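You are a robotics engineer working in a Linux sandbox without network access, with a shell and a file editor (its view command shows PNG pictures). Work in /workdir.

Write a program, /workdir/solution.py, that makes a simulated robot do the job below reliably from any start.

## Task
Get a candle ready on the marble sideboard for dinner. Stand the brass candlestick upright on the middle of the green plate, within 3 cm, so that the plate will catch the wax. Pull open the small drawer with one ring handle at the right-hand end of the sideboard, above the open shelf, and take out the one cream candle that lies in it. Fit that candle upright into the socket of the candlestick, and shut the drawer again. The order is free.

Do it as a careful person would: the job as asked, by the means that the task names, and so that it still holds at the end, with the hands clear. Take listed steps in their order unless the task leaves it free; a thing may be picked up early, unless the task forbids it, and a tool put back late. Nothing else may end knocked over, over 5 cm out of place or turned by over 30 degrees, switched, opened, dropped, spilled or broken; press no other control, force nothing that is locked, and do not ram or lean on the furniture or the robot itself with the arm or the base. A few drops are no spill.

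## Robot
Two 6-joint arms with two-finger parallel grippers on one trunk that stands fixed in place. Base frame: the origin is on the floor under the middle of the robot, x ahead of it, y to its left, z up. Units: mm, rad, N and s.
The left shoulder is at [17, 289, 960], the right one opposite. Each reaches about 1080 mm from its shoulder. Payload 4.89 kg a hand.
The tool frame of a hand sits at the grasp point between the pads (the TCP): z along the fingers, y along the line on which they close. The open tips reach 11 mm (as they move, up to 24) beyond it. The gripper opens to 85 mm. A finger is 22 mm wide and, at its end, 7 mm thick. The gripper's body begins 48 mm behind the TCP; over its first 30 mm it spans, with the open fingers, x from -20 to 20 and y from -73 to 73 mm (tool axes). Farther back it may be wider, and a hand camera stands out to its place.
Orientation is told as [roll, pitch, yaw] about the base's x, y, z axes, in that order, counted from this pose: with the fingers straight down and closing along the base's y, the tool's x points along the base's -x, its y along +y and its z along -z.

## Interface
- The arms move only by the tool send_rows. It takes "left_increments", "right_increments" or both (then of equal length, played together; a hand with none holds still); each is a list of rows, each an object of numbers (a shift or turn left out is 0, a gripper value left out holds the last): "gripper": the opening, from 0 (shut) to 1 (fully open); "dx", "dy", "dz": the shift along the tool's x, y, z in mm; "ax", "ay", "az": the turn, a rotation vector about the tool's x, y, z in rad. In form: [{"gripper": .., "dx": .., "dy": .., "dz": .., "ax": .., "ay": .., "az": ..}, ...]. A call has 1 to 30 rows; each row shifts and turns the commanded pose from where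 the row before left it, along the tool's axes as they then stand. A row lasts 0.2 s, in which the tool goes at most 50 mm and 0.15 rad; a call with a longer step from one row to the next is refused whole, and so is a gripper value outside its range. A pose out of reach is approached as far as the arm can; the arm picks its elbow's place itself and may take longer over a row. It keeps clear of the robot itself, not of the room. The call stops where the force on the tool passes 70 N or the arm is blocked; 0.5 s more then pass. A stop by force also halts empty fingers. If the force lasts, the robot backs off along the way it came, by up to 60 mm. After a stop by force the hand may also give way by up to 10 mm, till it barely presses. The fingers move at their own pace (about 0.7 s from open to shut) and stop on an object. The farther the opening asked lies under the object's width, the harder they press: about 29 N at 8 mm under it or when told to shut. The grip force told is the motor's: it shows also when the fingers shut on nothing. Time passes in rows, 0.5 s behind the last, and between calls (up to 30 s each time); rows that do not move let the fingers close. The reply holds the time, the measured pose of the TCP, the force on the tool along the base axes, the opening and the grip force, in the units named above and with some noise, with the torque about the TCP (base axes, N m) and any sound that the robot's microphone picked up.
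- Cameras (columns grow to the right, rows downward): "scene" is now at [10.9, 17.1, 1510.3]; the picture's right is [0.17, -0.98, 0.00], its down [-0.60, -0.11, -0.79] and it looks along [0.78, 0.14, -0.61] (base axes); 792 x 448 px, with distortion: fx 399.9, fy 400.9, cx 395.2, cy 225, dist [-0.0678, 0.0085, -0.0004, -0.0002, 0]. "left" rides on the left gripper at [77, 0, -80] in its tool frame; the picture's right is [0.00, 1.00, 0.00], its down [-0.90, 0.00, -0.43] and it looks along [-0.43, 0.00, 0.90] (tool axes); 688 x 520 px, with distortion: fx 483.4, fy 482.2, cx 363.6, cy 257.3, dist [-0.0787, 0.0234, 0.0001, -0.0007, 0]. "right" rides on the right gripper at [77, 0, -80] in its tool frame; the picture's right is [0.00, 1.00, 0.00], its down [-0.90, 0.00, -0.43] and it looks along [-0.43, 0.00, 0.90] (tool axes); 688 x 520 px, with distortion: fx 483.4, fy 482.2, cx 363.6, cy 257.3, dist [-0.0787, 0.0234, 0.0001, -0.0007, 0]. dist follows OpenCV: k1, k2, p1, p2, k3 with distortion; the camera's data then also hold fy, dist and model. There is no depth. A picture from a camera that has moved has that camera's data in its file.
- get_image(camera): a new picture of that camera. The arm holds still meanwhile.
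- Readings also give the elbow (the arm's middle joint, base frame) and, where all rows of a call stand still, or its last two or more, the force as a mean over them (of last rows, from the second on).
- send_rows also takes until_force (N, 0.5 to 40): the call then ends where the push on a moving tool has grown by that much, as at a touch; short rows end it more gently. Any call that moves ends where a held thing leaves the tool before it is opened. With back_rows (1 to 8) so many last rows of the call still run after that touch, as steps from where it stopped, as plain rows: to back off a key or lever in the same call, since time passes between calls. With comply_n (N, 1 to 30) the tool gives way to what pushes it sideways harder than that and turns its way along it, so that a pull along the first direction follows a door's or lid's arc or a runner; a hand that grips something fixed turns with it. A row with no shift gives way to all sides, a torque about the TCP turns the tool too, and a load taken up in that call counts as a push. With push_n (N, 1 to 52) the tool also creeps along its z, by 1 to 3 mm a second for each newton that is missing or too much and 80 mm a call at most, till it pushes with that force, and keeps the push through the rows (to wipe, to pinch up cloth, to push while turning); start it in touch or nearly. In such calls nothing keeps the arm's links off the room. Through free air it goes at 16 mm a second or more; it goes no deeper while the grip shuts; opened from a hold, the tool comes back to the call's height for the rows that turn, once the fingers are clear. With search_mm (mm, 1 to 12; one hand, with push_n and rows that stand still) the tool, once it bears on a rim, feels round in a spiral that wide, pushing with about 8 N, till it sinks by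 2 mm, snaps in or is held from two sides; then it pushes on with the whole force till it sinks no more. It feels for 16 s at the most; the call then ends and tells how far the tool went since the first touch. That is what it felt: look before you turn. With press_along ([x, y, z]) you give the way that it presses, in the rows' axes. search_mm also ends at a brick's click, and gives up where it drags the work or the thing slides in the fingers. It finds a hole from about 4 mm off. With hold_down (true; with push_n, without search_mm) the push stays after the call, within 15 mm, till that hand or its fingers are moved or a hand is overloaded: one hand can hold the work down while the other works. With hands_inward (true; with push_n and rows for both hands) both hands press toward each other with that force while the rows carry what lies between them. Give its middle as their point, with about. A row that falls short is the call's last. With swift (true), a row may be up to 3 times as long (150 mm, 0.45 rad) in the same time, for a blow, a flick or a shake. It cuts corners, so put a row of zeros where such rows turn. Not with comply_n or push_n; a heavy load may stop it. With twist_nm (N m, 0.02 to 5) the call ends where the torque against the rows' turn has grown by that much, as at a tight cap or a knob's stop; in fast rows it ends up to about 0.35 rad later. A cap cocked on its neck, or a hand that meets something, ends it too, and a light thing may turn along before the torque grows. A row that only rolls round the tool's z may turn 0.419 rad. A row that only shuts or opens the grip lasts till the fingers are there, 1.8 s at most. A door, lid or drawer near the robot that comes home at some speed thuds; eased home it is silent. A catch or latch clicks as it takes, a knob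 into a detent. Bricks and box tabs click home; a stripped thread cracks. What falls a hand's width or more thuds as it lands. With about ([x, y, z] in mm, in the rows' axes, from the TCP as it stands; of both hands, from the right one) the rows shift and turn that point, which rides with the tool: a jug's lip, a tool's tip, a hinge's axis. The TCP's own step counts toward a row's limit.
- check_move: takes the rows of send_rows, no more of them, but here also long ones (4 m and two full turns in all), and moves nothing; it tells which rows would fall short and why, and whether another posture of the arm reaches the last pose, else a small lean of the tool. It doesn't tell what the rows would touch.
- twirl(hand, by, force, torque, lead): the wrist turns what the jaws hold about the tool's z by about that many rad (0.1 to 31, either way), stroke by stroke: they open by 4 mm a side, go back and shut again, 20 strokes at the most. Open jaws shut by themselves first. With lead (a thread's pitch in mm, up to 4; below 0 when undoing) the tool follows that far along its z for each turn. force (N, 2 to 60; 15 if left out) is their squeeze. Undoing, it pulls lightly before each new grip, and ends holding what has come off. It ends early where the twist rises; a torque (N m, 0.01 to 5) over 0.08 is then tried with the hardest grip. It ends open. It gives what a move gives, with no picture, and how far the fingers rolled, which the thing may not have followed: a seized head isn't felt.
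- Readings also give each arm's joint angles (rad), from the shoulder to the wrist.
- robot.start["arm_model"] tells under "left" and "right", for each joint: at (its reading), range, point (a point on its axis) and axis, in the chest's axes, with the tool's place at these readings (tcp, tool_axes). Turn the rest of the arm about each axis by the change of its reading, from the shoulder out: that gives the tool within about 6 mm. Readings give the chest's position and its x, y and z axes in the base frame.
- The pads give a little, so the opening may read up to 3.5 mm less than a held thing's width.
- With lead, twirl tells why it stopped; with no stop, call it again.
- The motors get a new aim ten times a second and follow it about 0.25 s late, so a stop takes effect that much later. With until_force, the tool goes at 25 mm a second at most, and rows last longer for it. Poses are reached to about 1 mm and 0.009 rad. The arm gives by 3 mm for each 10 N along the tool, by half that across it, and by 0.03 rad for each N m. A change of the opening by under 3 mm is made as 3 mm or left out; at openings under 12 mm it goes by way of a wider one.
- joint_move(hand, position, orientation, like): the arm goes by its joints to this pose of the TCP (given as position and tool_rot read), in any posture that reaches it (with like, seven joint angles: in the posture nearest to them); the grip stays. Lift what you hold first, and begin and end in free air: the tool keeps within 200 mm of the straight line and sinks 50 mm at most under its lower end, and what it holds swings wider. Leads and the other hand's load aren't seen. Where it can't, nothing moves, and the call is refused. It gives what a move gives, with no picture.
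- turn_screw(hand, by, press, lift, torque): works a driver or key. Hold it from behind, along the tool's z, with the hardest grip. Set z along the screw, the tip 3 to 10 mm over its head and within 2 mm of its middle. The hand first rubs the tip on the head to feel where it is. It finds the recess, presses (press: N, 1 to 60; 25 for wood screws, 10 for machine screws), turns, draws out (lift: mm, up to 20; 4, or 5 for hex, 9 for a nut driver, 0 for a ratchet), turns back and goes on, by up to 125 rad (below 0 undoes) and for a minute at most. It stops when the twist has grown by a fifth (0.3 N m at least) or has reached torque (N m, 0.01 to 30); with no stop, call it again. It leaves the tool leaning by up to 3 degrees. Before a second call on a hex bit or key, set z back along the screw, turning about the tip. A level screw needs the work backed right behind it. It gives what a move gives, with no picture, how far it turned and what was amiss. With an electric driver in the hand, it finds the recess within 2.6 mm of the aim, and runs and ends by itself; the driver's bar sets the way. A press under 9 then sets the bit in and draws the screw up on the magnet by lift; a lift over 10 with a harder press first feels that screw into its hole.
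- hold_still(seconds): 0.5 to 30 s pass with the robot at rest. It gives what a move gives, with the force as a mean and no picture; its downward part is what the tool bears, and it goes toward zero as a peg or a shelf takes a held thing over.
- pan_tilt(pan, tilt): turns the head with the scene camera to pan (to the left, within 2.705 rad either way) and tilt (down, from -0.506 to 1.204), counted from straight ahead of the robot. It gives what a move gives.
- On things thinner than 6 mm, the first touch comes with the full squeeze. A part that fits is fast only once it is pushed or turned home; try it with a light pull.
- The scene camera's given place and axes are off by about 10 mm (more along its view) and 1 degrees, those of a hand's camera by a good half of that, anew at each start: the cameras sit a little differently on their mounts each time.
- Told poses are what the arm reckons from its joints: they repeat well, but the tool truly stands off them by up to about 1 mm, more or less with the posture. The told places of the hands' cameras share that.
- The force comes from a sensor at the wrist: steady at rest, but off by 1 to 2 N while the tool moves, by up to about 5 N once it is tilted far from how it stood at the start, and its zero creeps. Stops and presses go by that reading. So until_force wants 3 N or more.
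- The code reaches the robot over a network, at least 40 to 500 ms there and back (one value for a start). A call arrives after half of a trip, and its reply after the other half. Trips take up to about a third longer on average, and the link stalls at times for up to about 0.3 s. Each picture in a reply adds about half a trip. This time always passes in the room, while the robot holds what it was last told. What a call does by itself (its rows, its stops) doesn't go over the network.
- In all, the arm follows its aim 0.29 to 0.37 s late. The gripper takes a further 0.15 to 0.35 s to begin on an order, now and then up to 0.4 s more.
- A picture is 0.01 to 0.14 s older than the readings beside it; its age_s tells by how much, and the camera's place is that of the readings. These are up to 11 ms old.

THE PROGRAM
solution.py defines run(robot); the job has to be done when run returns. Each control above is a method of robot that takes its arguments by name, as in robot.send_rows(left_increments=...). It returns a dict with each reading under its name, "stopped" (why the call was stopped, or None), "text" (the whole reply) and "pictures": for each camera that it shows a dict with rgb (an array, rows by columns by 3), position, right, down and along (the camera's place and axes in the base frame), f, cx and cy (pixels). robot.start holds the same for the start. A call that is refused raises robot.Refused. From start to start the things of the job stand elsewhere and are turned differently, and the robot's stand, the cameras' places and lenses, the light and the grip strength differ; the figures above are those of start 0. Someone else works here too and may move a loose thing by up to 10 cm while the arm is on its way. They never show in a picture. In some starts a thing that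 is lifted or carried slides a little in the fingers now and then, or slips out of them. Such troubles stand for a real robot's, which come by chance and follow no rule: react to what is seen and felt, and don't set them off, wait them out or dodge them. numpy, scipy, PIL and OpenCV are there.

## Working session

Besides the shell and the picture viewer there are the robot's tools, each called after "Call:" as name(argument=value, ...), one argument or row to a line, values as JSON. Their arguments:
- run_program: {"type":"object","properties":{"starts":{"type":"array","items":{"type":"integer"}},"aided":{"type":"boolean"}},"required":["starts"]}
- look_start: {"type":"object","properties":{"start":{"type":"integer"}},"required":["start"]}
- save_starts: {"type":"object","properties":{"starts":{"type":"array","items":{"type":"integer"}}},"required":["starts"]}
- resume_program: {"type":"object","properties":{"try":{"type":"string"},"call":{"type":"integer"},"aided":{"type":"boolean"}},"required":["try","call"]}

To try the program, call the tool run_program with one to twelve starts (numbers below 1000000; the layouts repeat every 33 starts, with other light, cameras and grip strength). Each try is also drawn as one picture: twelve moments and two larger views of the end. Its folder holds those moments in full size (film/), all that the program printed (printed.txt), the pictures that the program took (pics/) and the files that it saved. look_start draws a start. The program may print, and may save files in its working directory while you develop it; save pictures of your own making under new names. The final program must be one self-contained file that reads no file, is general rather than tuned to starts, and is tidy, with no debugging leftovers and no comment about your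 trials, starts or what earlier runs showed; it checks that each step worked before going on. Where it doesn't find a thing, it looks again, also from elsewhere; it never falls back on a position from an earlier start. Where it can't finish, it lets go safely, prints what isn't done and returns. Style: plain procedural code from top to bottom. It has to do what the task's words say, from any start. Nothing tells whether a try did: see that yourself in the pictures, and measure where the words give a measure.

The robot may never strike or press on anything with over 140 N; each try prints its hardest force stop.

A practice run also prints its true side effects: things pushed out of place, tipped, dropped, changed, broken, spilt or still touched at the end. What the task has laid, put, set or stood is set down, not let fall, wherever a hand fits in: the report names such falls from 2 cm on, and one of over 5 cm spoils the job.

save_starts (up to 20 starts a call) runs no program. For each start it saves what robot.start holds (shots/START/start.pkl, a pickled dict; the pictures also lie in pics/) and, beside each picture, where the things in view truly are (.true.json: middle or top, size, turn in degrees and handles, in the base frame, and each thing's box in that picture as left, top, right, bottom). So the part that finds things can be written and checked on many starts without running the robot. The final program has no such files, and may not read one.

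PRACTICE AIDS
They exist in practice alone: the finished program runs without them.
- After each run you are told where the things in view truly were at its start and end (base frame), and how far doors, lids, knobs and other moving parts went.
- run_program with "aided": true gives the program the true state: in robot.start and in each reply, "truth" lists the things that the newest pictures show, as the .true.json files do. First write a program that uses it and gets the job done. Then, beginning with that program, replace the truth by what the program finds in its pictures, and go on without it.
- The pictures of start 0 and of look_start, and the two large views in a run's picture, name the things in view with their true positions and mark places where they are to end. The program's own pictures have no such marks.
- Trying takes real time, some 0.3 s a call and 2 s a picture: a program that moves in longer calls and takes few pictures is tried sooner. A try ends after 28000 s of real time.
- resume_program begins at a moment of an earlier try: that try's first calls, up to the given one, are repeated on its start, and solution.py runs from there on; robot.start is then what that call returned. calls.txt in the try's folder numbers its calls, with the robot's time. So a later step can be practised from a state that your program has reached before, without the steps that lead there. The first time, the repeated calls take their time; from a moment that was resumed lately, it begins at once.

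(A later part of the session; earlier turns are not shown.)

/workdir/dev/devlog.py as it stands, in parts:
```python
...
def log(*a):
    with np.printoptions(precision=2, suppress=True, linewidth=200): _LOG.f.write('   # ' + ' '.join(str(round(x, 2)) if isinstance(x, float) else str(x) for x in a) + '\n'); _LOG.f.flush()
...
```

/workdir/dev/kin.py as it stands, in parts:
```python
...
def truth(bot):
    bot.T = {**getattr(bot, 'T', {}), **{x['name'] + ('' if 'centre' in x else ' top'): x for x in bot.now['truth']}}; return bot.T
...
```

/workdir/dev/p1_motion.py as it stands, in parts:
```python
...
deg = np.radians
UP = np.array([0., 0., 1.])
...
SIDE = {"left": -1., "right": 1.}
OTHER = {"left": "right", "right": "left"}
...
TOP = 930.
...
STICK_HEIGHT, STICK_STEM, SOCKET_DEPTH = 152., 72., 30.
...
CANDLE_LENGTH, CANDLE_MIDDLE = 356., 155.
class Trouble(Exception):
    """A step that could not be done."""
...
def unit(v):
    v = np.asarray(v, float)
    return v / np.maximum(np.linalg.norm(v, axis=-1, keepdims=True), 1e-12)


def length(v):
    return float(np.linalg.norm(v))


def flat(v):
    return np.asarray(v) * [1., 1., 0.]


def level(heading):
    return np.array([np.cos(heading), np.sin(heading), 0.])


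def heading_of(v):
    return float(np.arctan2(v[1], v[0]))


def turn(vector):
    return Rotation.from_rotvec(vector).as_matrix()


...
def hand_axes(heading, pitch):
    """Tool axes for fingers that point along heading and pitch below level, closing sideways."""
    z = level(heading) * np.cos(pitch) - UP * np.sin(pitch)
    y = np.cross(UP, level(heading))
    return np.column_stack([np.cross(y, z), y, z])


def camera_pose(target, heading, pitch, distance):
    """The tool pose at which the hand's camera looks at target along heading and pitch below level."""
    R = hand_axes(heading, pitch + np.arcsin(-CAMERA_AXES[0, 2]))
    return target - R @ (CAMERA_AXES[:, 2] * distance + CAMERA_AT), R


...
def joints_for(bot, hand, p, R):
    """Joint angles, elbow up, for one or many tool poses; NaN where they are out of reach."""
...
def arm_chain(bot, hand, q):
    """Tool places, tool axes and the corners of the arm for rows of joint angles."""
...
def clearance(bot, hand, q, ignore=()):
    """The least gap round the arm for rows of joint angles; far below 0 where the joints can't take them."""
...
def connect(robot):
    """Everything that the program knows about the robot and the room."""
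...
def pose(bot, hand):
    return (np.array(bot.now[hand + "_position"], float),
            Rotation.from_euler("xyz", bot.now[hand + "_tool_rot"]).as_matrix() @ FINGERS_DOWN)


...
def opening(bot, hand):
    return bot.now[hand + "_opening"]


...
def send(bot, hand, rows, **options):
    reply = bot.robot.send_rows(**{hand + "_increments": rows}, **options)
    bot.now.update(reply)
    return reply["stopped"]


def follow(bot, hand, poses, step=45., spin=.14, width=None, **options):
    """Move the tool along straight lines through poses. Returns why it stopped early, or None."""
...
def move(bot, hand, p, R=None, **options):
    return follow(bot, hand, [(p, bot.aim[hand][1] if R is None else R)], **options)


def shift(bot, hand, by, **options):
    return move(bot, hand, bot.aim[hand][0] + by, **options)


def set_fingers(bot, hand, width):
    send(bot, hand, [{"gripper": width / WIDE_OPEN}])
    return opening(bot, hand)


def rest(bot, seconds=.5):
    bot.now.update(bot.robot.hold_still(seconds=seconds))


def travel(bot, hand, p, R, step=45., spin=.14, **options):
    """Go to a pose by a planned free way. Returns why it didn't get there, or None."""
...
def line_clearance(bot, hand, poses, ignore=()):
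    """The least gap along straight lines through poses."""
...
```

View /workdir/dev/s.png

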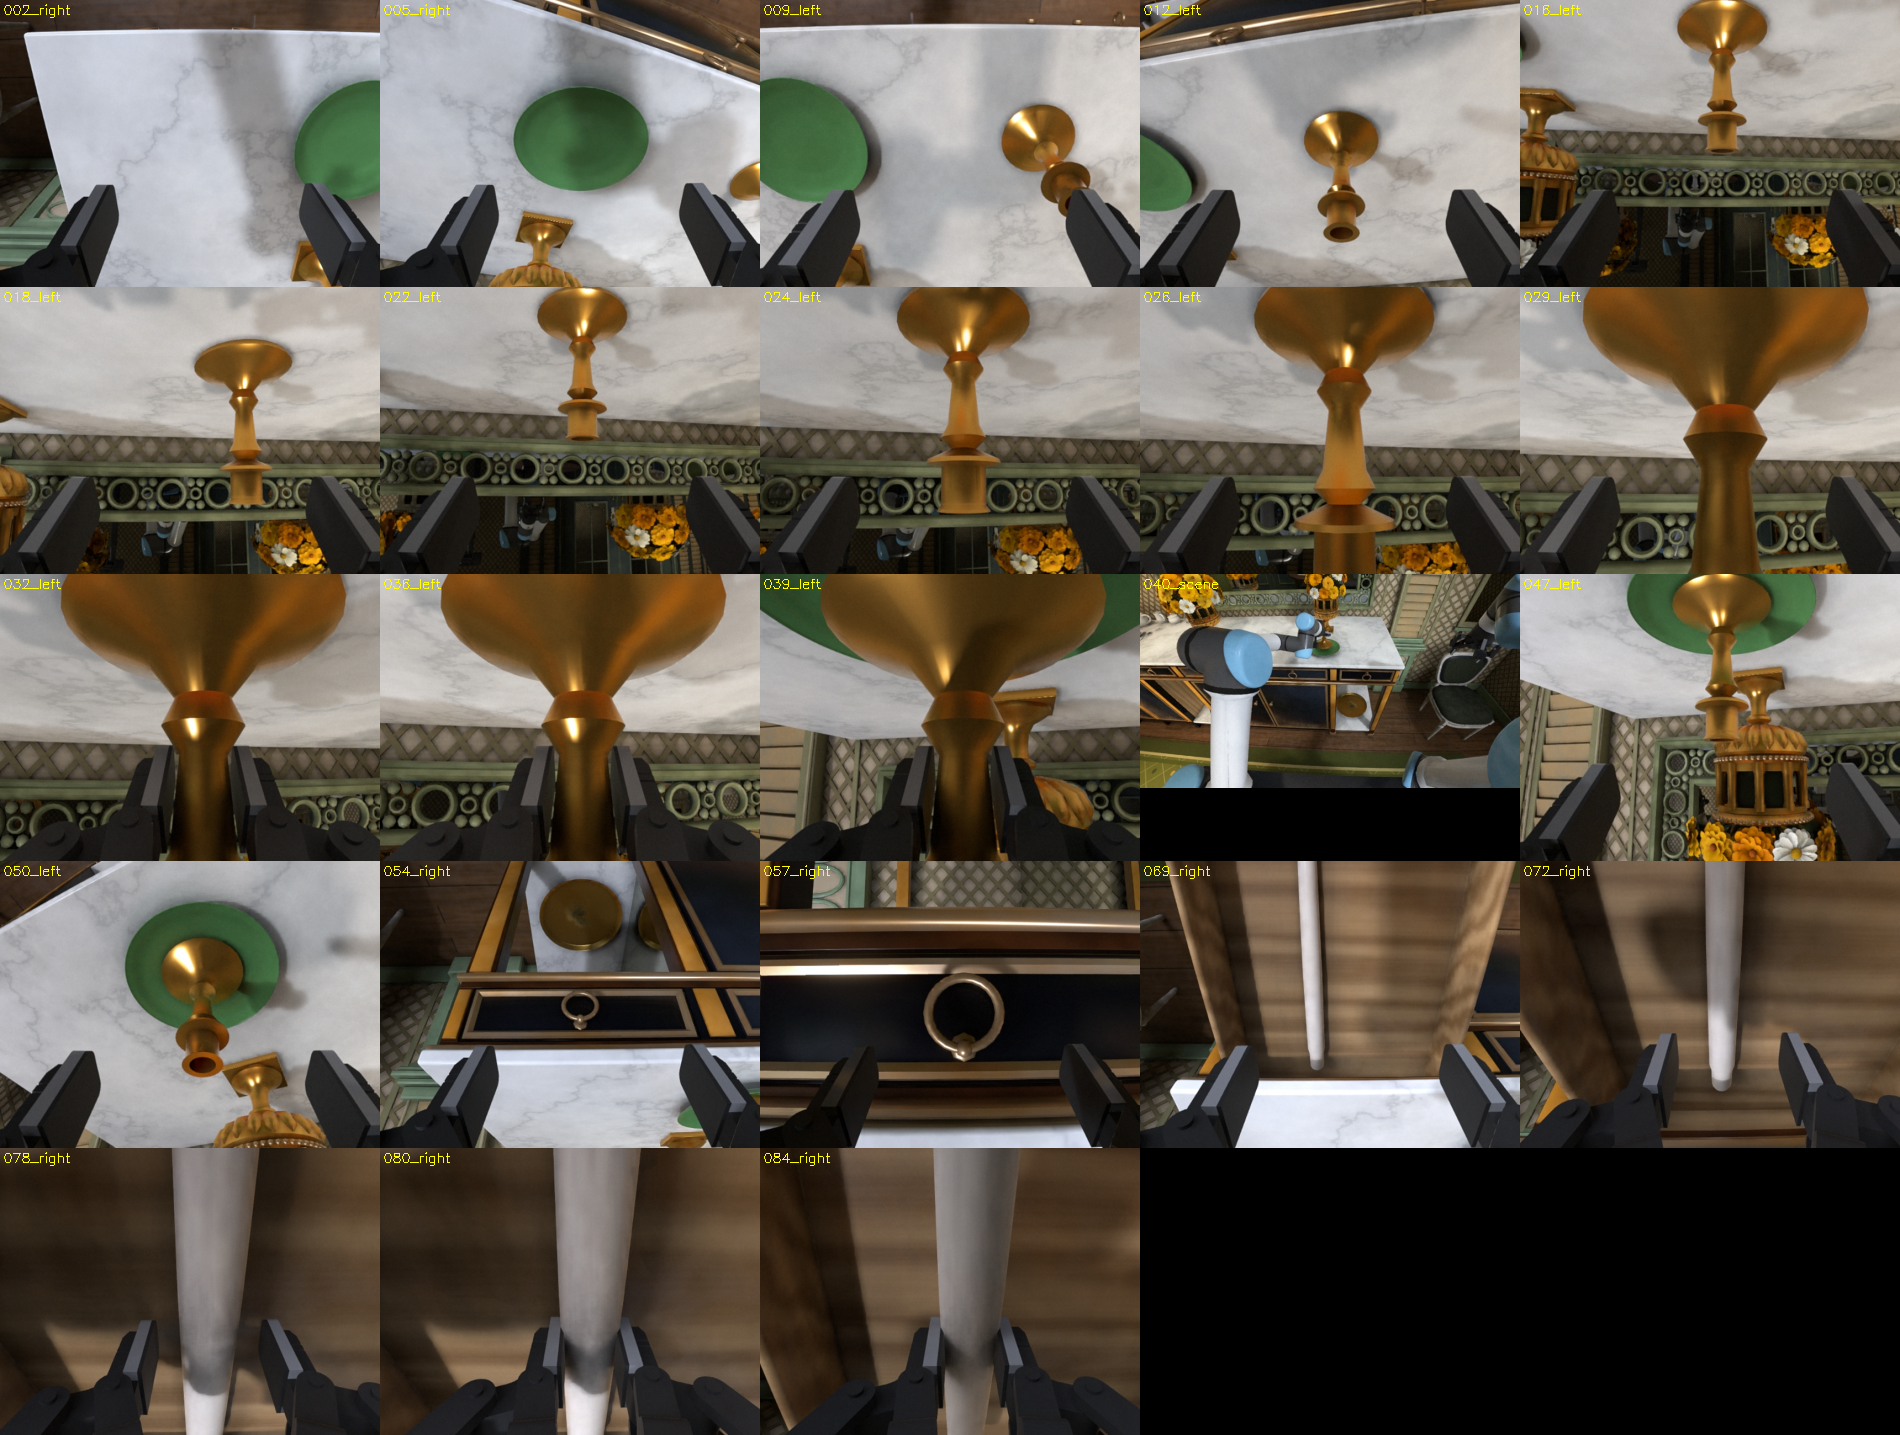

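View /workdir/dev/s2.png

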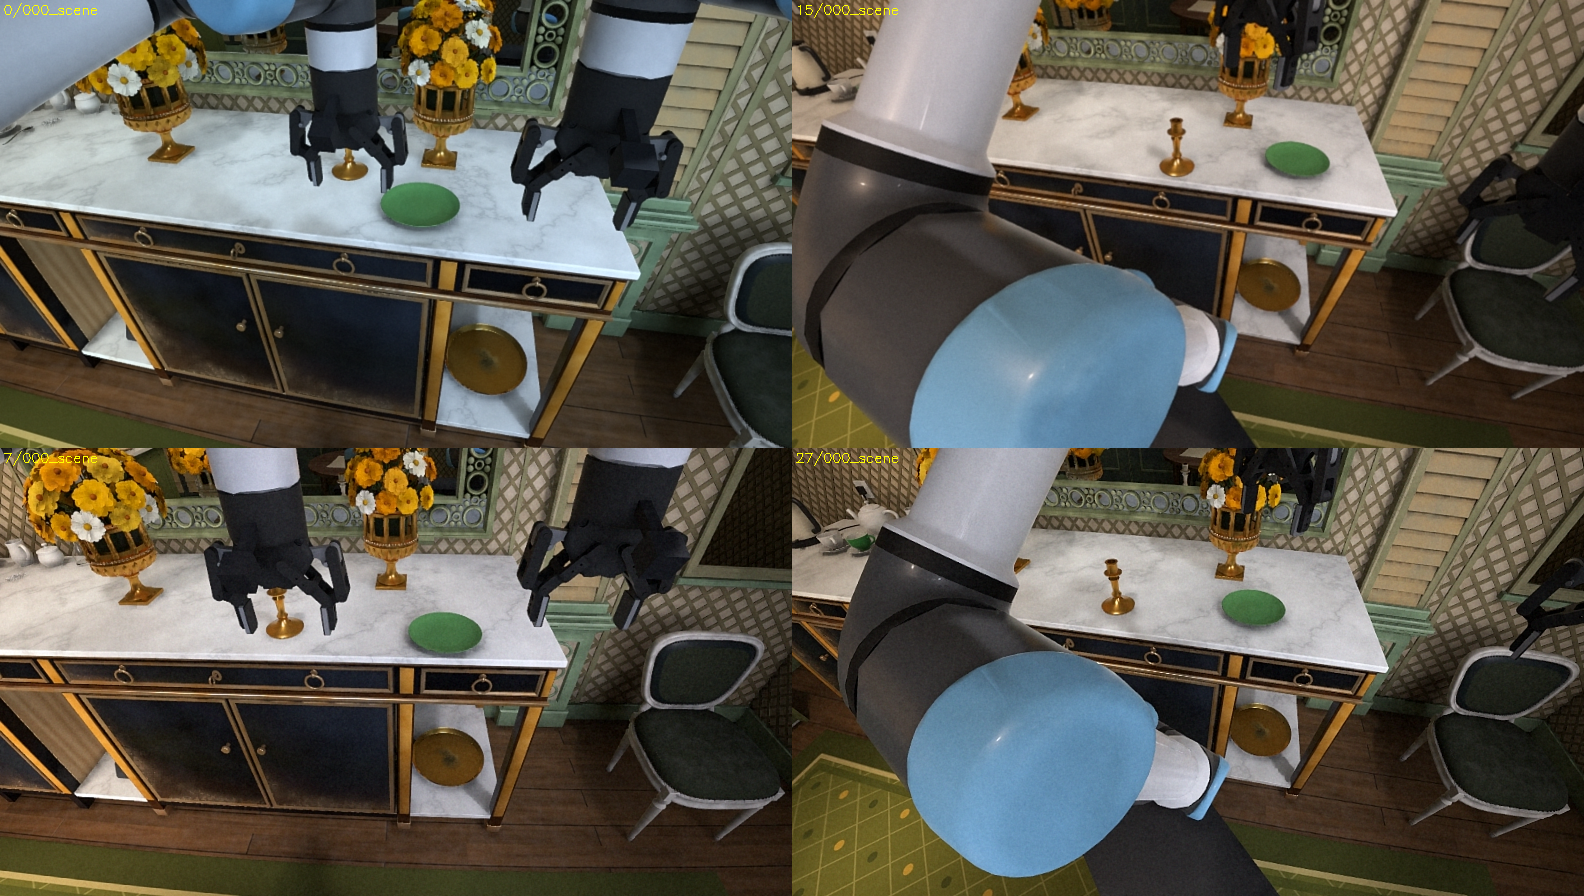

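```bash
cd /workdir/dev; cat t2.py; cat > lay.py <<'EOF'
import pickle, json, sys
exec(open('/workdir/dev/p1_motion.py').read())
def layout(n):
    s=pickle.load(open('/workdir/shots/%d/start.pkl'%n,'rb')); T={}
    for c in ('scene','left','right'):
        d=json.load(open('/workdir/shots/%d/pics/000_%s.true.json'%(n,c)))
        for x in (d if isinstance(d,list) else d['things']): T[x['name']+('' if 'centre' in x else ' top')]=x
    return s,T
def setup(n):
    s,T=layout(n); bot=connect(Record(start=s)); D=T['candle drawer']
    ring=np.array(D['handles'][0])+[0,0,24]; U=-unit(D['axis']); V=np.cross(UP,U)
    bot.board=Record(origin=flat(ring),axes=np.column_stack([U,V,UP])); B=lambda u,v,z: flat(ring)+u*U+v*V+z*UP
    bot.things['vases']=[x for v in (265,1050) for x in ((B(413,v,0),75,TOP,1100),(B(413,v,0),150,1100,1380))]
    for h in SIDE: bot.now[h+'_joint angles']=[-.5,-.3,0,1.9,1.9,1.57,0]
    plate=np.array(T['side plate top']['top']); stick=np.array([*T['brass candlestick']['centre'][:2],TOP]) if 'brass candlestick' in T else None
    return bot,ring,plate,stick,s,T
EOF
cat > t3.py <<'EOF'
exec(open('lay.py').read())
def grips(bot,h,at,pi,H):
    out=[]
    for dh in (0,10,-10,20,-20,35,-35,50,-50):
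        R=hand_axes(heading_of(at-bot.base[h])-SIDE[h]*.13+deg(dh),deg(pi)); p=at+H*UP
        if line_clearance(bot,h,[(p-120*R[:,2],R),(p,R),(p+45*UP,R)],('stick',))>5: out.append(dh)
    return out
for n in range(33):
    bot,ring,plate,stick,s,T=setup(n); bot.things['plate']=[(plate,100,TOP,TOP+20)]
    L=lambda p:((p-bot.board.origin)@bot.board.axes)[:2].round()
    print(n,L(plate),L(stick) if stick is not None else None,[(h[0],pi,len(grips(bot,h,stick,pi,88)) if stick is not None else '?',len(grips(bot,h,plate,pi,88))) for h in SIDE for pi in (20,25)])
EOF
python3 t3.py
```

```text
exec(open('kin.py').read()); exec(open('vis.py').read())
np.set_printoptions(precision=2,suppress=True,linewidth=200)
r=pickle.load(open(f'../runs/005_start1/b4.pkl','rb')); dbg={}
x,q=calibrate(r['pictures']['left'],85,dbg); print(x,q); print(dbg['r'].reshape(2,-1).round(1))
for nm,c in [('b2',(800,434)),('b1',(850,416))]:
    v=make_view(pickle.load(open(f'../runs/005_start1/{nm}.pkl','rb'))['pictures']['left'],x); c=np.array([*c,0.])
    f=unit((c-v.at)*[1,1,0]); l=np.cross(UP,f); print(v.at)
    z,y=np.meshgrid(np.arange(1100,900,-.2),np.arange(-60,60,.2),indexing='ij')
    P=c+z[...,None]*UP+y[...,None]*l; uv=project(v,P).astype(np.float32)
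    im=cv2.remap(v.rgb,uv[...,0],uv[...,1],1)[:,:,::-1].astype(np.uint8).copy()
    for zz in range(910,1100,10): cv2.line(im,(0,(1100-zz)*5),(600,(1100-zz)*5),(255,0,0),1); cv2.putText(im,str(zz-930),(0,(1100-zz)*5),0,.45,(0,0,255))
    for yy in range(-50,60,10): cv2.line(im,((yy+60)*5,0),((yy+60)*5,1000),(255,0,0),1)
    cv2.imwrite(nm+'r.png',im)
cv2.imwrite('s.png',np.hstack([cv2.imread('b2r.png'),cv2.imread('b1r.png')]))
0 [143. 293.] [296. 519.] [('l', 20, 9, 9), ('l', 25, 9, 9), ('r', 20, 0, 9), ('r', 25, 0, 9)]
1 [152. 267.] [148. 611.] [('l', 20, 9, 9), ('l', 25, 9, 9), ('r', 20, 0, 9), ('r', 25, 0, 9)]
2 [150.  -6.] [238. 485.] [('l', 20, 8, 0), ('l', 25, 8, 0), ('r', 20, 0, 9), ('r', 25, 0, 9)]
3 [ 89. 145.] [226. 517.] [('l', 20, 9, 9), ('l', 25, 9, 9), ('r', 20, 0, 9), ('r', 25, 0, 9)]
4 [111. 101.] [ 84. 584.] [('l', 20, 9, 8), ('l', 25, 9, 8), ('r', 20, 0, 9), ('r', 25, 0, 9)]
5 [146.  91.] [132. 508.] [('l', 20, 9, 8), ('l', 25, 9, 8), ('r', 20, 3, 9), ('r', 25, 3, 9)]
6 [ 96. 124.] [ 66. 628.] [('l', 20, 9, 9), ('l', 25, 9, 9), ('r', 20, 0, 9), ('r', 25, 0, 9)]
7 [ 91. 104.] [117. 555.] [('l', 20, 9, 9), ('l', 25, 9, 9), ('r', 20, 0, 9), ('r', 25, 0, 9)]
8 [ 78. 149.] [184. 533.] [('l', 20, 9, 9), ('l', 25, 9, 9), ('r', 20, 0, 9), ('r', 25, 0, 9)]
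9 [157.  72.] [126. 313.] [('l', 20, 9, 8), ('l', 25, 9, 8), ('r', 20, 8, 9), ('r', 25, 8, 9)]
10 [146. 206.] [120. 490.] [('l', 20, 9, 9), ('l', 25, 9, 9), ('r', 20, 0, 9), ('r', 25, 0, 9)]
11 [193. 170.] [ 70. 376.] [('l', 20, 9, 9), ('l', 25, 9, 9), ('r', 20, 9, 9), ('r', 25, 9, 9)]
12 [166. 237.] [177. 539.] [('l', 20, 9, 9), ('l', 25, 9, 9), ('r', 20, 0, 9), ('r', 25, 0, 9)]
13 [162.  86.] [210. 396.] [('l', 20, 9, 7), ('l', 25, 9, 7), ('r', 20, 0, 9), ('r', 25, 0, 9)]
14 [205. 162.] [232. 378.] [('l', 20, 9, 9), ('l', 25, 9, 9), ('r', 20, 4, 9), ('r', 25, 4, 9)]
15 [171.  62.] [ 64. 423.] [('l', 20, 6, 9), ('l', 25, 9, 9), ('r', 20, 0, 0), ('r', 25, 0, 0)]
16 [147. 161.] [189. 453.] [('l', 20, 8, 9), ('l', 25, 9, 9), ('r', 20, 0, 0), ('r', 25, 0, 0)]
17 [152. 160.] [201. 450.] [('l', 20, 9, 9), ('l', 25, 9, 9), ('r', 20, 0, 9), ('r', 25, 0, 9)]
18 [ 91. 385.] [219. 576.] [('l', 20, 9, 9), ('l', 25, 9, 9), ('r', 20, 0, 7), ('r', 25, 0, 7)]
19 [140. 133.] [159. 524.] [('l', 20, 9, 9), ('l', 25, 9, 9), ('r', 20, 0, 9), ('r', 25, 0, 9)]
20 [109.  62.] [115. 396.] [('l', 20, 9, 9), ('l', 25, 9, 9), ('r', 20, 8, 9), ('r', 25, 8, 9)]
21 [194. 170.] [126. 412.] [('l', 20, 5, 9), ('l', 25, 7, 9), ('r', 20, 0, 0), ('r', 25, 0, 0)]
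22 [114. 151.] [199. 379.] [('l', 20, 9, 9), ('l', 25, 9, 9), ('r', 20, 2, 9), ('r', 25, 1, 9)]
23 [ 85. 130.] [ 81. 533.] [('l', 20, 6, 9), ('l', 25, 7, 9), ('r', 20, 0, 0), ('r', 25, 0, 0)]
24 [ 99. 128.] [287. 555.] [('l', 20, 9, 9), ('l', 25, 9, 9), ('r', 20, 0, 9), ('r', 25, 0, 9)]
25 [178.  -6.] [211. 523.] [('l', 20, 9, 6), ('l', 25, 9, 6), ('r', 20, 0, 9), ('r', 25, 0, 9)]
26 [124.  30.] [196. 282.] [('l', 20, 9, 8), ('l', 25, 9, 8), ('r', 20, 7, 9), ('r', 25, 7, 9)]
27 [177. 173.] [119. 601.] [('l', 20, 6, 9), ('l', 25, 9, 9), ('r', 20, 0, 0), ('r', 25, 0, 0)]
28 [227.  47.] [123. 503.] [('l', 20, 9, 5), ('l', 25, 9, 5), ('r', 20, 0, 9), ('r', 25, 0, 9)]
29 [151.  90.] [188. 525.] [('l', 20, 9, 8), ('l', 25, 9, 8), ('r', 20, 0, 9), ('r', 25, 0, 9)]
30 [207.  -2.] [ 33. 235.] [('l', 20, 9, 4), ('l', 25, 9, 4), ('r', 20, 9, 9), ('r', 25, 9, 9)]
31 [83.  1.] [228. 450.] [('l', 20, 9, 9), ('l', 25, 9, 9), ('r', 20, 0, 0), ('r', 25, 0, 0)]
32 [115. 131.] [263. 530.] [('l', 20, 9, 9), ('l', 25, 9, 9), ('r', 20, 0, 9), ('r', 25, 0, 9)]
```

```bash
cd /workdir/dev; cat > e5.py <<'EOF'
STICK_STEM=88.
def snap(bot,cam): return bot.robot.get_image(camera=cam)
def T(bot,n): return bot.robot.truth[n]
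def brief(bot,n):
    c=T(bot,n); return (n,c.get('centre',c.get('top')),c.get('yaw'),c.get('tilt'),c.get('foot_top_z'))
def must(x,what=''):
    if x: raise Trouble(what+' '+str(x))
def view_from(bot,hand,target,heads,pitches,dists,gap=35):
    for d,pi,hd in product(dists,pitches,heads):
        p,R=camera_pose(target,hd,deg(pi),d)
        if clearance(bot,hand,joints_for(bot,hand,p,R))[0]>gap and not travel(bot,hand,p,R):
            log('view',hand,d,pi,np.degrees(hd)); snap(bot,hand); return hd
    log('no view',hand); return None
def park(bot,h):
    q=np.array([-.5,-.3,1.9,1.9,1.57,0]); 
    p,R,_=arm_chain(bot,h,q); must(travel(bot,h,p[0],R[0],width=85),'park')
def stick_at(bot):
    c=T(bot,'brass candlestick'); s=np.array([*c['centre'][:2],c['foot_top_z'][0]]); bot.things['stick']=[(s,55,TOP,TOP+25),(s,28,TOP,TOP+160)]; return s
def plate_at(bot):
    s=np.array(T(bot,'side plate top')['top']); bot.things['plate']=[(s,100,TOP,TOP+20)]; return s
def grips(bot,h,at):
    out=[]
    for pi,dh in product((22,),(0,10,-10,20,-20,35,-35)):
        R=hand_axes(heading_of(at-bot.base[h])-SIDE[h]*.13+deg(dh),deg(pi)); p=at+STICK_STEM*UP
        if line_clearance(bot,h,[(p-130*R[:,2],R),(p,R),(p+40*UP,R)],('stick',))>5: out.append((pi,R))
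    return out
def carry(bot,h,goal):
    s=stick_at(bot); pi,R=grips(bot,h,s)[0]; p=s+STICK_STEM*UP
    must(travel(bot,h,p-130*R[:,2],R,width=85)); snap(bot,h)
    for back in (130,60):
        if back<100: move(bot,h,p-back*R[:,2]); snap(bot,h)
        s2=stick_at(bot)
        if length(s2-s)>5: print('moved at',back,s2-s); shift(bot,h,-60*R[:,2]); return carry(bot,h,goal)
    move(bot,h,p,step=20); rest(bot); set_fingers(bot,h,0); snap(bot,h)
    R2=[g[1] for g in grips(bot,h,goal) if g[0]==pi][0]; p2=goal+STICK_STEM*UP
    st=shift(bot,h,45*UP,step=10); rest(bot); snap(bot,h); print('lifted',opening(bot,h),brief(bot,'brass candlestick'))
    st=st or move(bot,h,p2+40*UP,R2,step=25,spin=.07); snap(bot,h); print('over',brief(bot,'brass candlestick'),brief(bot,'side plate top'))
    if st: print('SLIP stick',st); set_fingers(bot,h,85); shift(bot,h,-150*bot.aim[h][1][:,2]); snap(bot,h); return carry(bot,h,goal)
    move(bot,h,p2-15*UP,step=4,until_force=4); rest(bot)
    set_fingers(bot,h,85); shift(bot,h,-130*R2[:,2]); snap(bot,h); print('set',brief(bot,'brass candlestick'))
def run(robot):
    try: job(robot)
    except Trouble as e: print('TROUBLE',e)
def job(robot):
    bot=connect(robot); D=T(bot,'candle drawer')
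    ring=np.array(D['handles'][0])+[0,0,24]; U=-unit(D['axis']); V=np.cross(UP,U); az=heading_of(U)
    bot.board=Record(origin=flat(ring),axes=np.column_stack([U,V,UP])); B=lambda u,v,z: flat(ring)+u*U+v*V+z*UP
    bot.things['vases']=[x for v in (265,1050) for x in ((B(413,v,0),75,TOP,1100),(B(413,v,0),150,1100,1380))]
    plate=plate_at(bot); stick=stick_at(bot)
    for h in ('right','left'): park(bot,h)
    snap(bot,'scene')
    for h in ('right','left'):
        tgt=B(150,(-60 if h=='right' else 450),TOP); hd=heading_of(tgt-bot.base[h])
        view_from(bot,h,tgt,[az,(az+hd)/2,hd],[75,60,45,30],[300,400,500,650])
        park(bot,h)
    hs=[h for h in SIDE if grips(bot,h,stick) and grips(bot,h,plate)]; log('hands',hs)
    if hs: carry(bot,hs[0],plate); h=hs[0]
    else:
        carry(bot,'left',B(90,230,TOP)); park(bot,'left'); carry(bot,'right',plate); h='right'
    plate=plate_at(bot); stick=stick_at(bot)
    hd=heading_of(plate-bot.base[h]); view_from(bot,h,plate+60*UP,[hd,hd+.3,hd-.3],[50,35],[320,400,500]); park(bot,h)
    h='right' if abs(az)<.3 else 'left'
    must(travel(bot,h,ring-200*U+200*UP,hand_axes(az,deg(65)))); snap(bot,h)
    R=hand_axes(az,deg(30))
    move(bot,h,ring-70*U+30*UP,R); snap(bot,h)
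    follow(bot,h,[(ring-30*U+3*UP,R),(ring-13*U+6*UP,R)],step=15,width=75)
    set_fingers(bot,h,40); p=bot.aim[h][0]
    follow(bot,h,[(p+25*(-U*np.sin(a)+UP*(1-np.cos(a))),R) for a in deg([15,30,45,60,75])],step=10); hold=bot.aim[h][0]+R[:,2]*14
    path=[]
    for t in np.linspace(0,1,29)[1:]:
        Q=hand_axes(az,deg(30+45*t)); path.append((hold-385*t*U-Q[:,2]*14,Q))
    st=follow(bot,h,path)
    if st: print('PULL',st)
    set_fingers(bot,h,75); shift(bot,h,160*UP); bot.drawer_out=385; park(bot,h); hdraw=h
    def tops(h):
        out=[]
        for dh in (30,-30,40,-40,50,-50,60,-60):
            R=hand_axes(heading_of(stick-bot.base[h])+deg(dh),deg(15))@np.diag([-1.,-1,1]); p=stick+(STICK_HEIGHT+CANDLE_MIDDLE)*UP
            if line_clearance(bot,h,[(p+30*UP,R),(p-35*UP,R),(p-35*UP-100*R[:,2],R)])>20: out.append((dh,R))
        return out
    h=[h for h in ('right','left') if tops(h)][0]; o=OTHER[h]; log(h,[t[0] for t in tops(h)]); R2=tops(h)[0][1]
    for attempt in range(4):
        bot.load[h]=np.zeros((0,4))
        must(travel(bot,h,ring-170*U+230*UP,hand_axes(az,deg(85)),width=85)); snap(bot,h); cd=T(bot,'spare candle'); print(brief(bot,'spare candle'))
        if abs(cd['centre'][2]-806)>4: return
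        a=deg(cd['yaw']+90); a+=np.pi*(level(a)@U<0); A=level(a)
        c=np.array(cd['centre'])+23*A; R=hand_axes(a,deg(75))
        move(bot,h,c+110*UP-20*A,R,width=50); snap(bot,h)
        if length(np.array(T(bot,'spare candle')['centre'])-cd['centre'])>4: print('candle moved'); continue
        move(bot,h,c+30*UP); move(bot,h,c-5*UP,step=3,until_force=4); rest(bot); shift(bot,h,4.5*UP)
        set_fingers(bot,h,0); snap(bot,h); p=bot.aim[h][0]; butt=c+155*A
        Q=turn(np.cross(UP,A)*deg(16)); p1=butt+12*UP+Q@(p-butt)-15*A; R1=Q@R; ax=Q@-A
        st=follow(bot,h,[(p+12*UP,R),(p1,R1),(p1+110*ax,R1)],step=12,spin=.05) or shift(bot,h,130*UP,step=25); rest(bot); snap(bot,h); 
        d=R.T@-A; off=R.T@(c-p)
        def inhand(): P,Rr=pose(bot,h); return (Rr.T@(np.array(T(bot,'spare candle')['centre'])-P)-off-23*d).round(1),opening(bot,h)
        if st: print('SLIP candle',st,pose(bot,h)[0]-p); shift(bot,h,100*UP); continue
        print('inhand',inhand())
        bot.load[h]=np.array([[*(off+d*s),15] for s in np.linspace(-155,200,13)])
        p2=stick+(STICK_HEIGHT+CANDLE_MIDDLE+40)*UP-R2@off
        st=travel(bot,h,p2,R2,step=30,spin=.1); snap(bot,h); snap(bot,'scene'); print('inhand',inhand(),brief(bot,'spare candle'))
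        if st: print('SLIP candle 2',st,pose(bot,h)[0]-p2); continue
        break
    else: return
    shift(bot,h,-25*UP); top=stick+STICK_HEIGHT*UP; hd=heading_of(top-bot.base[o]); s=SIDE[o]
    view_from(bot,o,top+40*UP,[hd+s*a for a in (.6,.45,.3,.15,0)],[10,20],[250,320,400,460])
    view_from(bot,o,top+40*UP,[hd-s*a for a in (.45,.3,.15,0)],[10,20],[250,320,400,460])
    print(brief(bot,'spare candle'), brief(bot,'candlestick socket top'))
    off=[0,1.5,3,4][int(abs(bot.robot.start['left_position'][0])*10)%4]; a=bot.robot.start['right_position'][0]*7; shift(bot,h,off*level(a)); z0=bot.aim[h][0][2]
    rest(bot); st=shift(bot,h,-55*UP,step=2,until_force=4); rest(bot); snap(bot,o); print('off',off,'down',z0-pose(bot,h)[0][2],brief(bot,'spare candle'))
    if pose(bot,h)[0][2]>z0-35:
        send(bot,h,[{}]*3,push_n=10,search_mm=5,press_along=(R2.T@-UP).tolist()); bot.aim[h]=pose(bot,h); snap(bot,o); print('SEARCH',z0-pose(bot,h)[0][2],brief(bot,'spare candle'))
    set_fingers(bot,h,85); shift(bot,h,-130*R2[:,2]); bot.load[h]=np.zeros((0,4)); snap(bot,o); print('end',brief(bot,'spare candle'),brief(bot,'brass candlestick'))
    bot.things['stick'].append((stick,20,TOP,TOP+490)); park(bot,o); park(bot,h); h=hdraw
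    def push(out,z=0):
        Q=hand_axes(az,deg(np.interp(out,[0,385],[30,75]))); return B(-out,70,835+z)-Q[:,2]*24,Q
    must(travel(bot,h,*push(410,120),width=0),'push'); move(bot,h,*push(410),step=25)
    st=follow(bot,h,[push(t) for t in np.linspace(410,20,27)]); st2=move(bot,h,*push(-30),step=2,until_force=10); rest(bot); print('shut',st,(pose(bot,h)[0]+24*pose(bot,h)[1][:,2]-ring)@U)
    shift(bot,h,-80*U+30*UP); bot.drawer_out=0; snap(bot,h); park(bot,h); snap(bot,'scene')
EOF
cat p1_motion.py e5.py devlog.py > ../solution.py
```

```text
(no output)
```

Call:
run_program(
  starts=[15,1,4,5,7,21],
  aided=true,
)

```text
start 15: the program ran to its end; ended at 211 s after 99 calls; force stops 0; side effects: none; picture: runs/009_start15/film.png
truly, at the start (base frame, mm): candle drawer middle [833.0, 629.0, 818.0], slid to 0.0 (shut 0.0, open 400.0); brass candlestick middle [415.0, 809.0, 1006.0], turned 3.0 degrees; side plate top [746.0, 630.0, 936.0], turned -98.0 degrees; candlestick socket top [415.0, 809.0, 1050.0], turned 3.0 degrees
truly, at the end (base frame, mm): candle drawer middle [833.0, 629.0, 818.0], slid to -0.0 (shut 0.0, open 400.0); brass candlestick middle [746.0, 630.0, 1012.0], turned -42.0 degrees; side plate top [746.0, 630.0, 936.0], turned -98.0 degrees; spare candle middle [863.0, 802.0, 954.0], turned 145.0 degrees; side plate middle [746.0, 630.0, 940.0], turned -98.0 degrees; candle drawer ring middle [669.0, 465.0, 833.0], turned to 0.8 degrees (shut 0.0, open 120.0); silk marigold middle [726.0, 869.0, 1208.0], turned -45.0 degrees
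truly, parts that move: candle drawer slides from 0 (shut) to 400 (open) mm: 0 at the start, 0 to 384.7 on the way, -0 at the end; candle drawer ring turns from 0 (shut) to 120 (open) degrees: 0 at the start, 0 to 75.4 on the way, 0.8 at the end; silver drawer ring turns from 0 (shut) to 120 (open) degrees: 0 at the start, 0 to 0 on the way, 0 at the end
lifted 26.4 ('brass candlestick', [415.0, 810.0, 1050.0], 3.0, 0, [974.0, 1127.0])
over ('brass candlestick', [746.0, 630.0, 1050.0], -42.0, 0, [974.0, 1126.0]) ('side plate top', [746.0, 630.0, 936.0], -98.0, None, None)
set ('brass candlestick', [747.0, 630.0, 1012.0], -42.0, 0, [936.0, 1088.0])
('spare candle', [619.0, 360.0, 806.0], -45.0, 91, [788.0, 825.0])
SLIP candle stopped in row 6 (left hand): the held thing left the tool; the commanded pose is now the measured one [-1.7 -2.  42.4]
('spare candle', [619.0, 360.0, 806.0], -45.0, 91, [788.0, 825.0])
inhand (array([-0.2,  0.9,  0.3]), 23.6)
inhand (array([-0.8, -0.3,  2.4]), 23.6) ('spare candle', [748.0, 631.0, 1305.0], 122.0, 3, [1126.0, 1483.0])
('spare candle', [748.0, 631.0, 1280.0], 122.0, 3, [1101.0, 1458.0]) ('candlestick socket top', [747.0, 630.0, 1056.0], -42.0, None, None)
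off 1.5 down 13.94831893331866 ('spare candle', [748.0, 632.0, 1266.0], 122.0, 3, [1087.0, 1445.0])
SEARCH 14.54831893331857 ('spare candle', [752.0, 628.0, 1266.0], 123.0, 3, [1088.0, 1445.0])
end ('spare candle', [863.0, 802.0, 954.0], 145.0, 95, [921.0, 987.0]) ('brass candlestick', [746.0, 630.0, 1012.0], -42.0, 0, [936.0, 1088.0])
shut None 5.962719465469778

start 1: the program ran to its end; ended at 207 s after 85 calls; force stops 0; side effects: none; picture: runs/009_start1/film.png
truly, at the start (base frame, mm): candle drawer middle [934.0, -195.0, 818.0], slid to 0.0 (shut 0.0, open 400.0); brass candlestick middle [850.0, 416.0, 1006.0], turned -58.0 degrees; side plate top [854.0, 72.0, 936.0], turned -117.0 degrees; candlestick socket top [850.0, 416.0, 1050.0], turned -58.0 degrees
truly, at the end (base frame, mm): candle drawer middle [934.0, -195.0, 818.0], slid to -0.0 (shut 0.0, open 400.0); brass candlestick middle [854.0, 71.0, 1012.0], turned -82.0 degrees; side plate top [854.0, 72.0, 936.0], turned -117.0 degrees; spare candle middle [859.0, 290.0, 953.0], turned -175.0 degrees; candlestick socket top [854.0, 71.0, 1056.0], turned -82.0 degrees; drawer key middle [715.0, 540.0, 842.0], turned to -0.0 degrees (shut 0.0, open 90.0); silver drawer ring middle [702.0, 265.0, 832.0], turned to 0.0 degrees (shut 0.0, open 120.0)
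truly, parts that move: candle drawer slides from 0 (shut) to 400 (open) mm: 0 at the start, 0 to 384.8 on the way, -0 at the end; drawer key turns from 0 (shut) to 90 (open) degrees: -0 at the start, -0 to -0 on the way, -0 at the end; silver drawer ring turns from 0 (shut) to 120 (open) degrees: 0 at the start, 0 to 0 on the way, 0 at the end; candle drawer ring turns from 0 (shut) to 120 (open) degrees: 0 at the start, 0 to 78.3 on the way, 0.8 at the end; silver drawer slides from 0 (shut) to 400 (open) mm: 0 at the start, 0 to 0 on the way, 0 at the end
lifted 25.9 ('brass candlestick', [850.0, 416.0, 1051.0], -58.0, 0, [975.0, 1127.0])
over ('brass candlestick', [854.0, 71.0, 1051.0], -81.0, 0, [975.0, 1128.0]) ('side plate top', [854.0, 72.0, 936.0], -117.0, None, None)
set ('brass candlestick', [854.0, 72.0, 1012.0], -82.0, 0, [936.0, 1088.0])
('spare candle', [592.0, -234.0, 806.0], -90.0, 91, [788.0, 825.0])
inhand (array([-0.4,  0.4,  0.3]), 23.4)
inhand (array([ 0.4, -0.3,  0.2]), 23.4) ('spare candle', [853.0, 72.0, 1306.0], 137.0, 1, [1128.0, 1484.0])
('spare candle', [853.0, 72.0, 1281.0], 137.0, 1, [1103.0, 1459.0]) ('candlestick socket top', [854.0, 72.0, 1056.0], -82.0, None, None)
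off 1.5 down 15.299999999999955 ('spare candle', [852.0, 71.0, 1266.0], 137.0, 1, [1088.0, 1444.0])
SEARCH 15.700000000000045 ('spare candle', [852.0, 64.0, 1266.0], 137.0, 0, [1088.0, 1444.0])
end ('spare candle', [859.0, 290.0, 953.0], -175.0, 94, [924.0, 983.0]) ('brass candlestick', [854.0, 71.0, 1012.0], -82.0, 0, [936.0, 1088.0])
shut None 5.238210768780959

start 4: the program ran to its end; ended at 183 s after 85 calls; force stops 0; side effects: none; picture: runs/009_start4/film.png
truly, at the start (base frame, mm): candle drawer middle [1034.0, -195.0, 818.0], slid to 0.0 (shut 0.0, open 400.0); brass candlestick middle [886.0, 389.0, 1006.0], turned -152.0 degrees; side plate top [913.0, -94.0, 936.0], turned 97.0 degrees
truly, at the end (base frame, mm): candle drawer middle [1034.0, -195.0, 818.0], slid to -0.0 (shut 0.0, open 400.0); brass candlestick middle [914.0, -95.0, 1012.0], turned 180.0 degrees; side plate top [913.0, -94.0, 936.0], turned 97.0 degrees; spare candle middle [917.0, -106.0, 1266.0], turned 126.0 degrees; candlestick socket top [914.0, -95.0, 1056.0], turned 180.0 degrees; drawer key middle [815.0, 540.0, 842.0], turned to -0.0 degrees (shut 0.0, open 90.0)
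truly, parts that move: candle drawer slides from 0 (shut) to 400 (open) mm: 0 at the start, 0 to 383 on the way, -0 at the end; drawer key turns from 0 (shut) to 90 (open) degrees: -0 at the start, -0 to -0 on the way, -0 at the end; candle drawer ring turns from 0 (shut) to 120 (open) degrees: 0 at the start, 0 to 78.2 on the way, 0.7 at the end; silver drawer ring turns from 0 (shut) to 120 (open) degrees: 0 at the start, 0 to 0 on the way, 0 at the end; silver drawer slides from 0 (shut) to 400 (open) mm: 0 at the start, 0 to 0 on the way, 0 at the end
lifted 26.4 ('brass candlestick', [886.0, 390.0, 1050.0], -151.0, 0, [974.0, 1126.0])
over ('brass candlestick', [913.0, -95.0, 1052.0], -180.0, 0, [976.0, 1128.0]) ('side plate top', [913.0, -94.0, 936.0], 97.0, None, None)
set ('brass candlestick', [914.0, -95.0, 1012.0], -180.0, 0, [936.0, 1088.0])
('spare candle', [694.0, -234.0, 806.0], -90.0, 91, [788.0, 825.0])
inhand (array([-0.6,  2.2, -0.4]), 23.6)
inhand (array([-1.4,  1.3, -0.5]), 23.6) ('spare candle', [913.0, -98.0, 1306.0], 126.0, 1, [1128.0, 1485.0])
('spare candle', [914.0, -98.0, 1281.0], 126.0, 1, [1103.0, 1459.0]) ('candlestick socket top', [914.0, -95.0, 1056.0], -180.0, None, None)
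off 4 down 14.400000000000091 ('spare candle', [917.0, -101.0, 1266.0], 126.0, 1, [1088.0, 1445.0])
SEARCH 14.800000000000182 ('spare candle', [913.0, -107.0, 1266.0], 126.0, 1, [1088.0, 1445.0])
end ('spare candle', [917.0, -106.0, 1266.0], 126.0, 0, [1088.0, 1444.0]) ('brass candlestick', [914.0, -95.0, 1012.0], 180.0, 0, [936.0, 1088.0])
shut None 5.288238979929588

start 5: the program ran to its end; ended at 213 s after 99 calls; force stops 0; side effects: spare candle was dropped, not set down; picture: runs/009_start5/film.png
truly, at the start (base frame, mm): candle drawer middle [984.0, -245.0, 818.0], slid to 0.0 (shut 0.0, open 400.0); brass candlestick middle [884.0, 263.0, 1006.0], turned 128.0 degrees; side plate top [898.0, -154.0, 936.0], turned -44.0 degrees
truly, at the end (base frame, mm): candle drawer middle [984.0, -245.0, 818.0], slid to -0.0 (shut 0.0, open 400.0); brass candlestick middle [898.0, -155.0, 1012.0], turned 104.0 degrees; side plate top [898.0, -154.0, 936.0], turned -45.0 degrees; spare candle middle [1103.0, -220.0, 954.0], turned 64.0 degrees; candlestick socket top [898.0, -155.0, 1056.0], turned 104.0 degrees; drawer key middle [765.0, 490.0, 842.0], turned to -0.0 degrees (shut 0.0, open 90.0)
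truly, parts that move: candle drawer slides from 0 (shut) to 400 (open) mm: 0 at the start, 0 to 383.4 on the way, -0 at the end; drawer key turns from 0 (shut) to 90 (open) degrees: -0 at the start, -0 to -0 on the way, -0 at the end; candle drawer ring turns from 0 (shut) to 120 (open) degrees: 0 at the start, 0 to 74.4 on the way, 0.6 at the end; silver drawer ring turns from 0 (shut) to 120 (open) degrees: 0 at the start, 0 to 0 on the way, 0 at the end; silver drawer slides from 0 (shut) to 400 (open) mm: 0 at the start, 0 to 0 on the way, 0 at the end
lifted 26.4 ('brass candlestick', [885.0, 262.0, 1050.0], 128.0, 0, [974.0, 1126.0])
over ('brass candlestick', [898.0, -155.0, 1052.0], 104.0, 0, [975.0, 1128.0]) ('side plate top', [898.0, -154.0, 936.0], -44.0, None, None)
set ('brass candlestick', [898.0, -155.0, 1012.0], 104.0, 0, [936.0, 1088.0])
('spare candle', [644.0, -284.0, 806.0], -90.0, 91, [788.0, 825.0])
SLIP candle stopped in row 8 (right hand): the held thing left the tool; the commanded pose is now the measured one [-8.1  0.2 55.2]
('spare candle', [635.0, -282.0, 807.0], -90.0, 91, [789.0, 825.0])
inhand (array([-0.2,  0.1, -0.1]), 23.6)
inhand (array([-3.6,  0.2,  1.7]), 23.6) ('spare candle', [898.0, -154.0, 1302.0], 123.0, 2, [1124.0, 1481.0])
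('spare candle', [898.0, -153.0, 1277.0], 123.0, 2, [1099.0, 1456.0]) ('candlestick socket top', [898.0, -155.0, 1056.0], 104.0, None, None)
off 4 down 11.5 ('spare candle', [896.0, -151.0, 1266.0], 123.0, 1, [1088.0, 1445.0])
SEARCH 13.200000000000045 ('spare candle', [898.0, -156.0, 1266.0], 125.0, 2, [1088.0, 1444.0])
end ('spare candle', [1103.0, -220.0, 954.0], 64.0, 94, [922.0, 986.0]) ('brass candlestick', [898.0, -155.0, 1012.0], 104.0, 0, [936.0, 1088.0])
shut None 5.526088953234421

start 7: the program ran to its end; ended at 186 s after 85 calls; force stops 0; side effects: urn right flower was pushed out of place; urn right flower was pushed out of place; spare candle was dropped, not set down; picture: runs/009_start7/film.png
truly, at the start (base frame, mm): candle drawer middle [984.0, -195.0, 818.0], slid to 0.0 (shut 0.0, open 400.0); brass candlestick middle [869.0, 360.0, 1006.0], turned 24.0 degrees; side plate top [843.0, -91.0, 936.0], turned 154.0 degrees; candlestick socket top [869.0, 360.0, 1050.0], turned 24.0 degrees
truly, at the end (base frame, mm): candle drawer middle [984.0, -195.0, 818.0], slid to -0.0 (shut 0.0, open 400.0); brass candlestick middle [843.0, -92.0, 1012.0], turned -5.0 degrees; side plate top [843.0, -91.0, 936.0], turned 154.0 degrees; spare candle middle [899.0, 89.0, 1004.0], turned 165.0 degrees; candlestick socket top [843.0, -92.0, 1056.0], turned -5.0 degrees; drawer key middle [765.0, 540.0, 842.0], turned to -0.0 degrees (shut 0.0, open 90.0)
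truly, parts that move: candle drawer slides from 0 (shut) to 400 (open) mm: 0 at the start, 0 to 385.3 on the way, -0 at the end; drawer key turns from 0 (shut) to 90 (open) degrees: -0 at the start, -0 to -0 on the way, -0 at the end; candle drawer ring turns from 0 (shut) to 120 (open) degrees: 0 at the start, 0 to 74.2 on the way, 0.8 at the end; silver drawer ring turns from 0 (shut) to 120 (open) degrees: 0 at the start, 0 to 0 on the way, 0 at the end; silver drawer slides from 0 (shut) to 400 (open) mm: 0 at the start, 0 to 0 on the way, 0 at the end
lifted 26.5 ('brass candlestick', [869.0, 360.0, 1050.0], 24.0, 0, [974.0, 1126.0])
over ('brass candlestick', [843.0, -91.0, 1051.0], -5.0, 0, [975.0, 1128.0]) ('side plate top', [843.0, -91.0, 936.0], 154.0, None, None)
set ('brass candlestick', [843.0, -92.0, 1012.0], -5.0, 0, [936.0, 1088.0])
('spare candle', [642.0, -234.0, 806.0], -90.0, 91, [788.0, 825.0])
inhand (array([-0.3, -0.2,  1.4]), 23.5)
inhand (array([-2.4, -0.2,  2.7]), 23.5) ('spare candle', [842.0, -89.0, 1303.0], 128.0, 2, [1125.0, 1482.0])
('spare candle', [842.0, -89.0, 1278.0], 128.0, 2, [1100.0, 1457.0]) ('candlestick socket top', [843.0, -92.0, 1056.0], -5.0, None, None)
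off 1.5 down 11.999999999999773 ('spare candle', [841.0, -90.0, 1266.0], 128.0, 2, [1088.0, 1445.0])
SEARCH 13.399999999999864 ('spare candle', [846.0, -92.0, 1266.0], 130.0, 3, [1087.0, 1444.0])
end ('spare candle', [899.0, 89.0, 1004.0], 165.0, 111, [927.0, 1081.0]) ('brass candlestick', [843.0, -92.0, 1012.0], -5.0, 0, [936.0, 1088.0])
shut None 5.488039463276209

start 21: the program ran to its end; ended at 182 s after 85 calls; force stops 0; side effects: none; picture: runs/009_start21/film.png
truly, at the start (base frame, mm): candle drawer middle [833.0, 487.0, 818.0], slid to 0.0 (shut 0.0, open 400.0); brass candlestick middle [468.0, 703.0, 1006.0], turned -109.0 degrees; side plate top [687.0, 580.0, 936.0], turned 55.0 degrees; candlestick socket top [468.0, 703.0, 1050.0], turned -109.0 degrees
truly, at the end (base frame, mm): candle drawer middle [833.0, 487.0, 818.0], slid to -0.0 (shut 0.0, open 400.0); brass candlestick middle [688.0, 580.0, 1012.0], turned -150.0 degrees; side plate top [687.0, 580.0, 936.0], turned 55.0 degrees; spare candle middle [688.0, 579.0, 1234.0], turned 120.0 degrees; side plate middle [687.0, 580.0, 940.0], turned 55.0 degrees; silk marigold middle [685.0, 788.0, 1219.0], turned -45.0 degrees; silk marigold middle [794.0, 710.0, 1182.0], turned -45.0 degrees; silk marigold middle [721.0, 758.0, 1242.0], turned -45.0 degrees; silk marigold middle [695.0, 827.0, 1218.0], turned -45.0 degrees; silk marigold middle [804.0, 727.0, 1217.0], turned -45.0 degrees; slim gilt urn middle [773.0, 804.0, 1064.0], turned -45.0 degrees; candle drawer ring middle [669.0, 323.0, 833.0], turned to 0.9 degrees (shut 0.0, open 120.0); silk marigold middle [714.0, 805.0, 1247.0], turned -45.0 degrees
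truly, parts that move: candle drawer slides from 0 (shut) to 400 (open) mm: 0 at the start, 0 to 382.8 on the way, -0 at the end; silver drawer ring turns from 0 (shut) to 120 (open) degrees: 0 at the start, 0 to 0 on the way, 0 at the end; candle drawer ring turns from 0 (shut) to 120 (open) degrees: 0 at the start, 0 to 79.4 on the way, 0.9 at the end; silver drawer slides from 0 (shut) to 400 (open) mm: 0 at the start, 0 to 0 on the way, 0 at the end
lifted 26.0 ('brass candlestick', [468.0, 703.0, 1051.0], -109.0, 0, [975.0, 1127.0])
over ('brass candlestick', [687.0, 580.0, 1051.0], -149.0, 0, [975.0, 1128.0]) ('side plate top', [687.0, 580.0, 936.0], 55.0, None, None)
set ('brass candlestick', [688.0, 580.0, 1012.0], -149.0, 0, [936.0, 1088.0])
('spare candle', [621.0, 220.0, 806.0], -45.0, 91, [788.0, 825.0])
inhand (array([ 0. , -0. , -0.4]), 23.6)
inhand (array([-1. , -0.3, -0.7]), 23.6) ('spare candle', [688.0, 579.0, 1305.0], 120.0, 1, [1127.0, 1483.0])
('spare candle', [688.0, 580.0, 1280.0], 120.0, 1, [1102.0, 1459.0]) ('candlestick socket top', [688.0, 580.0, 1056.0], -149.0, None, None)
off 4 down 14.279689783217009 ('spare candle', [688.0, 583.0, 1266.0], 120.0, 1, [1088.0, 1444.0])
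SEARCH 46.479689783217054 ('spare candle', [689.0, 580.0, 1234.0], 120.0, 1, [1056.0, 1412.0])
end ('spare candle', [688.0, 579.0, 1234.0], 120.0, 0, [1056.0, 1412.0]) ('brass candlestick', [688.0, 580.0, 1012.0], -150.0, 0, [936.0, 1088.0])
shut None 5.59318494446206
```

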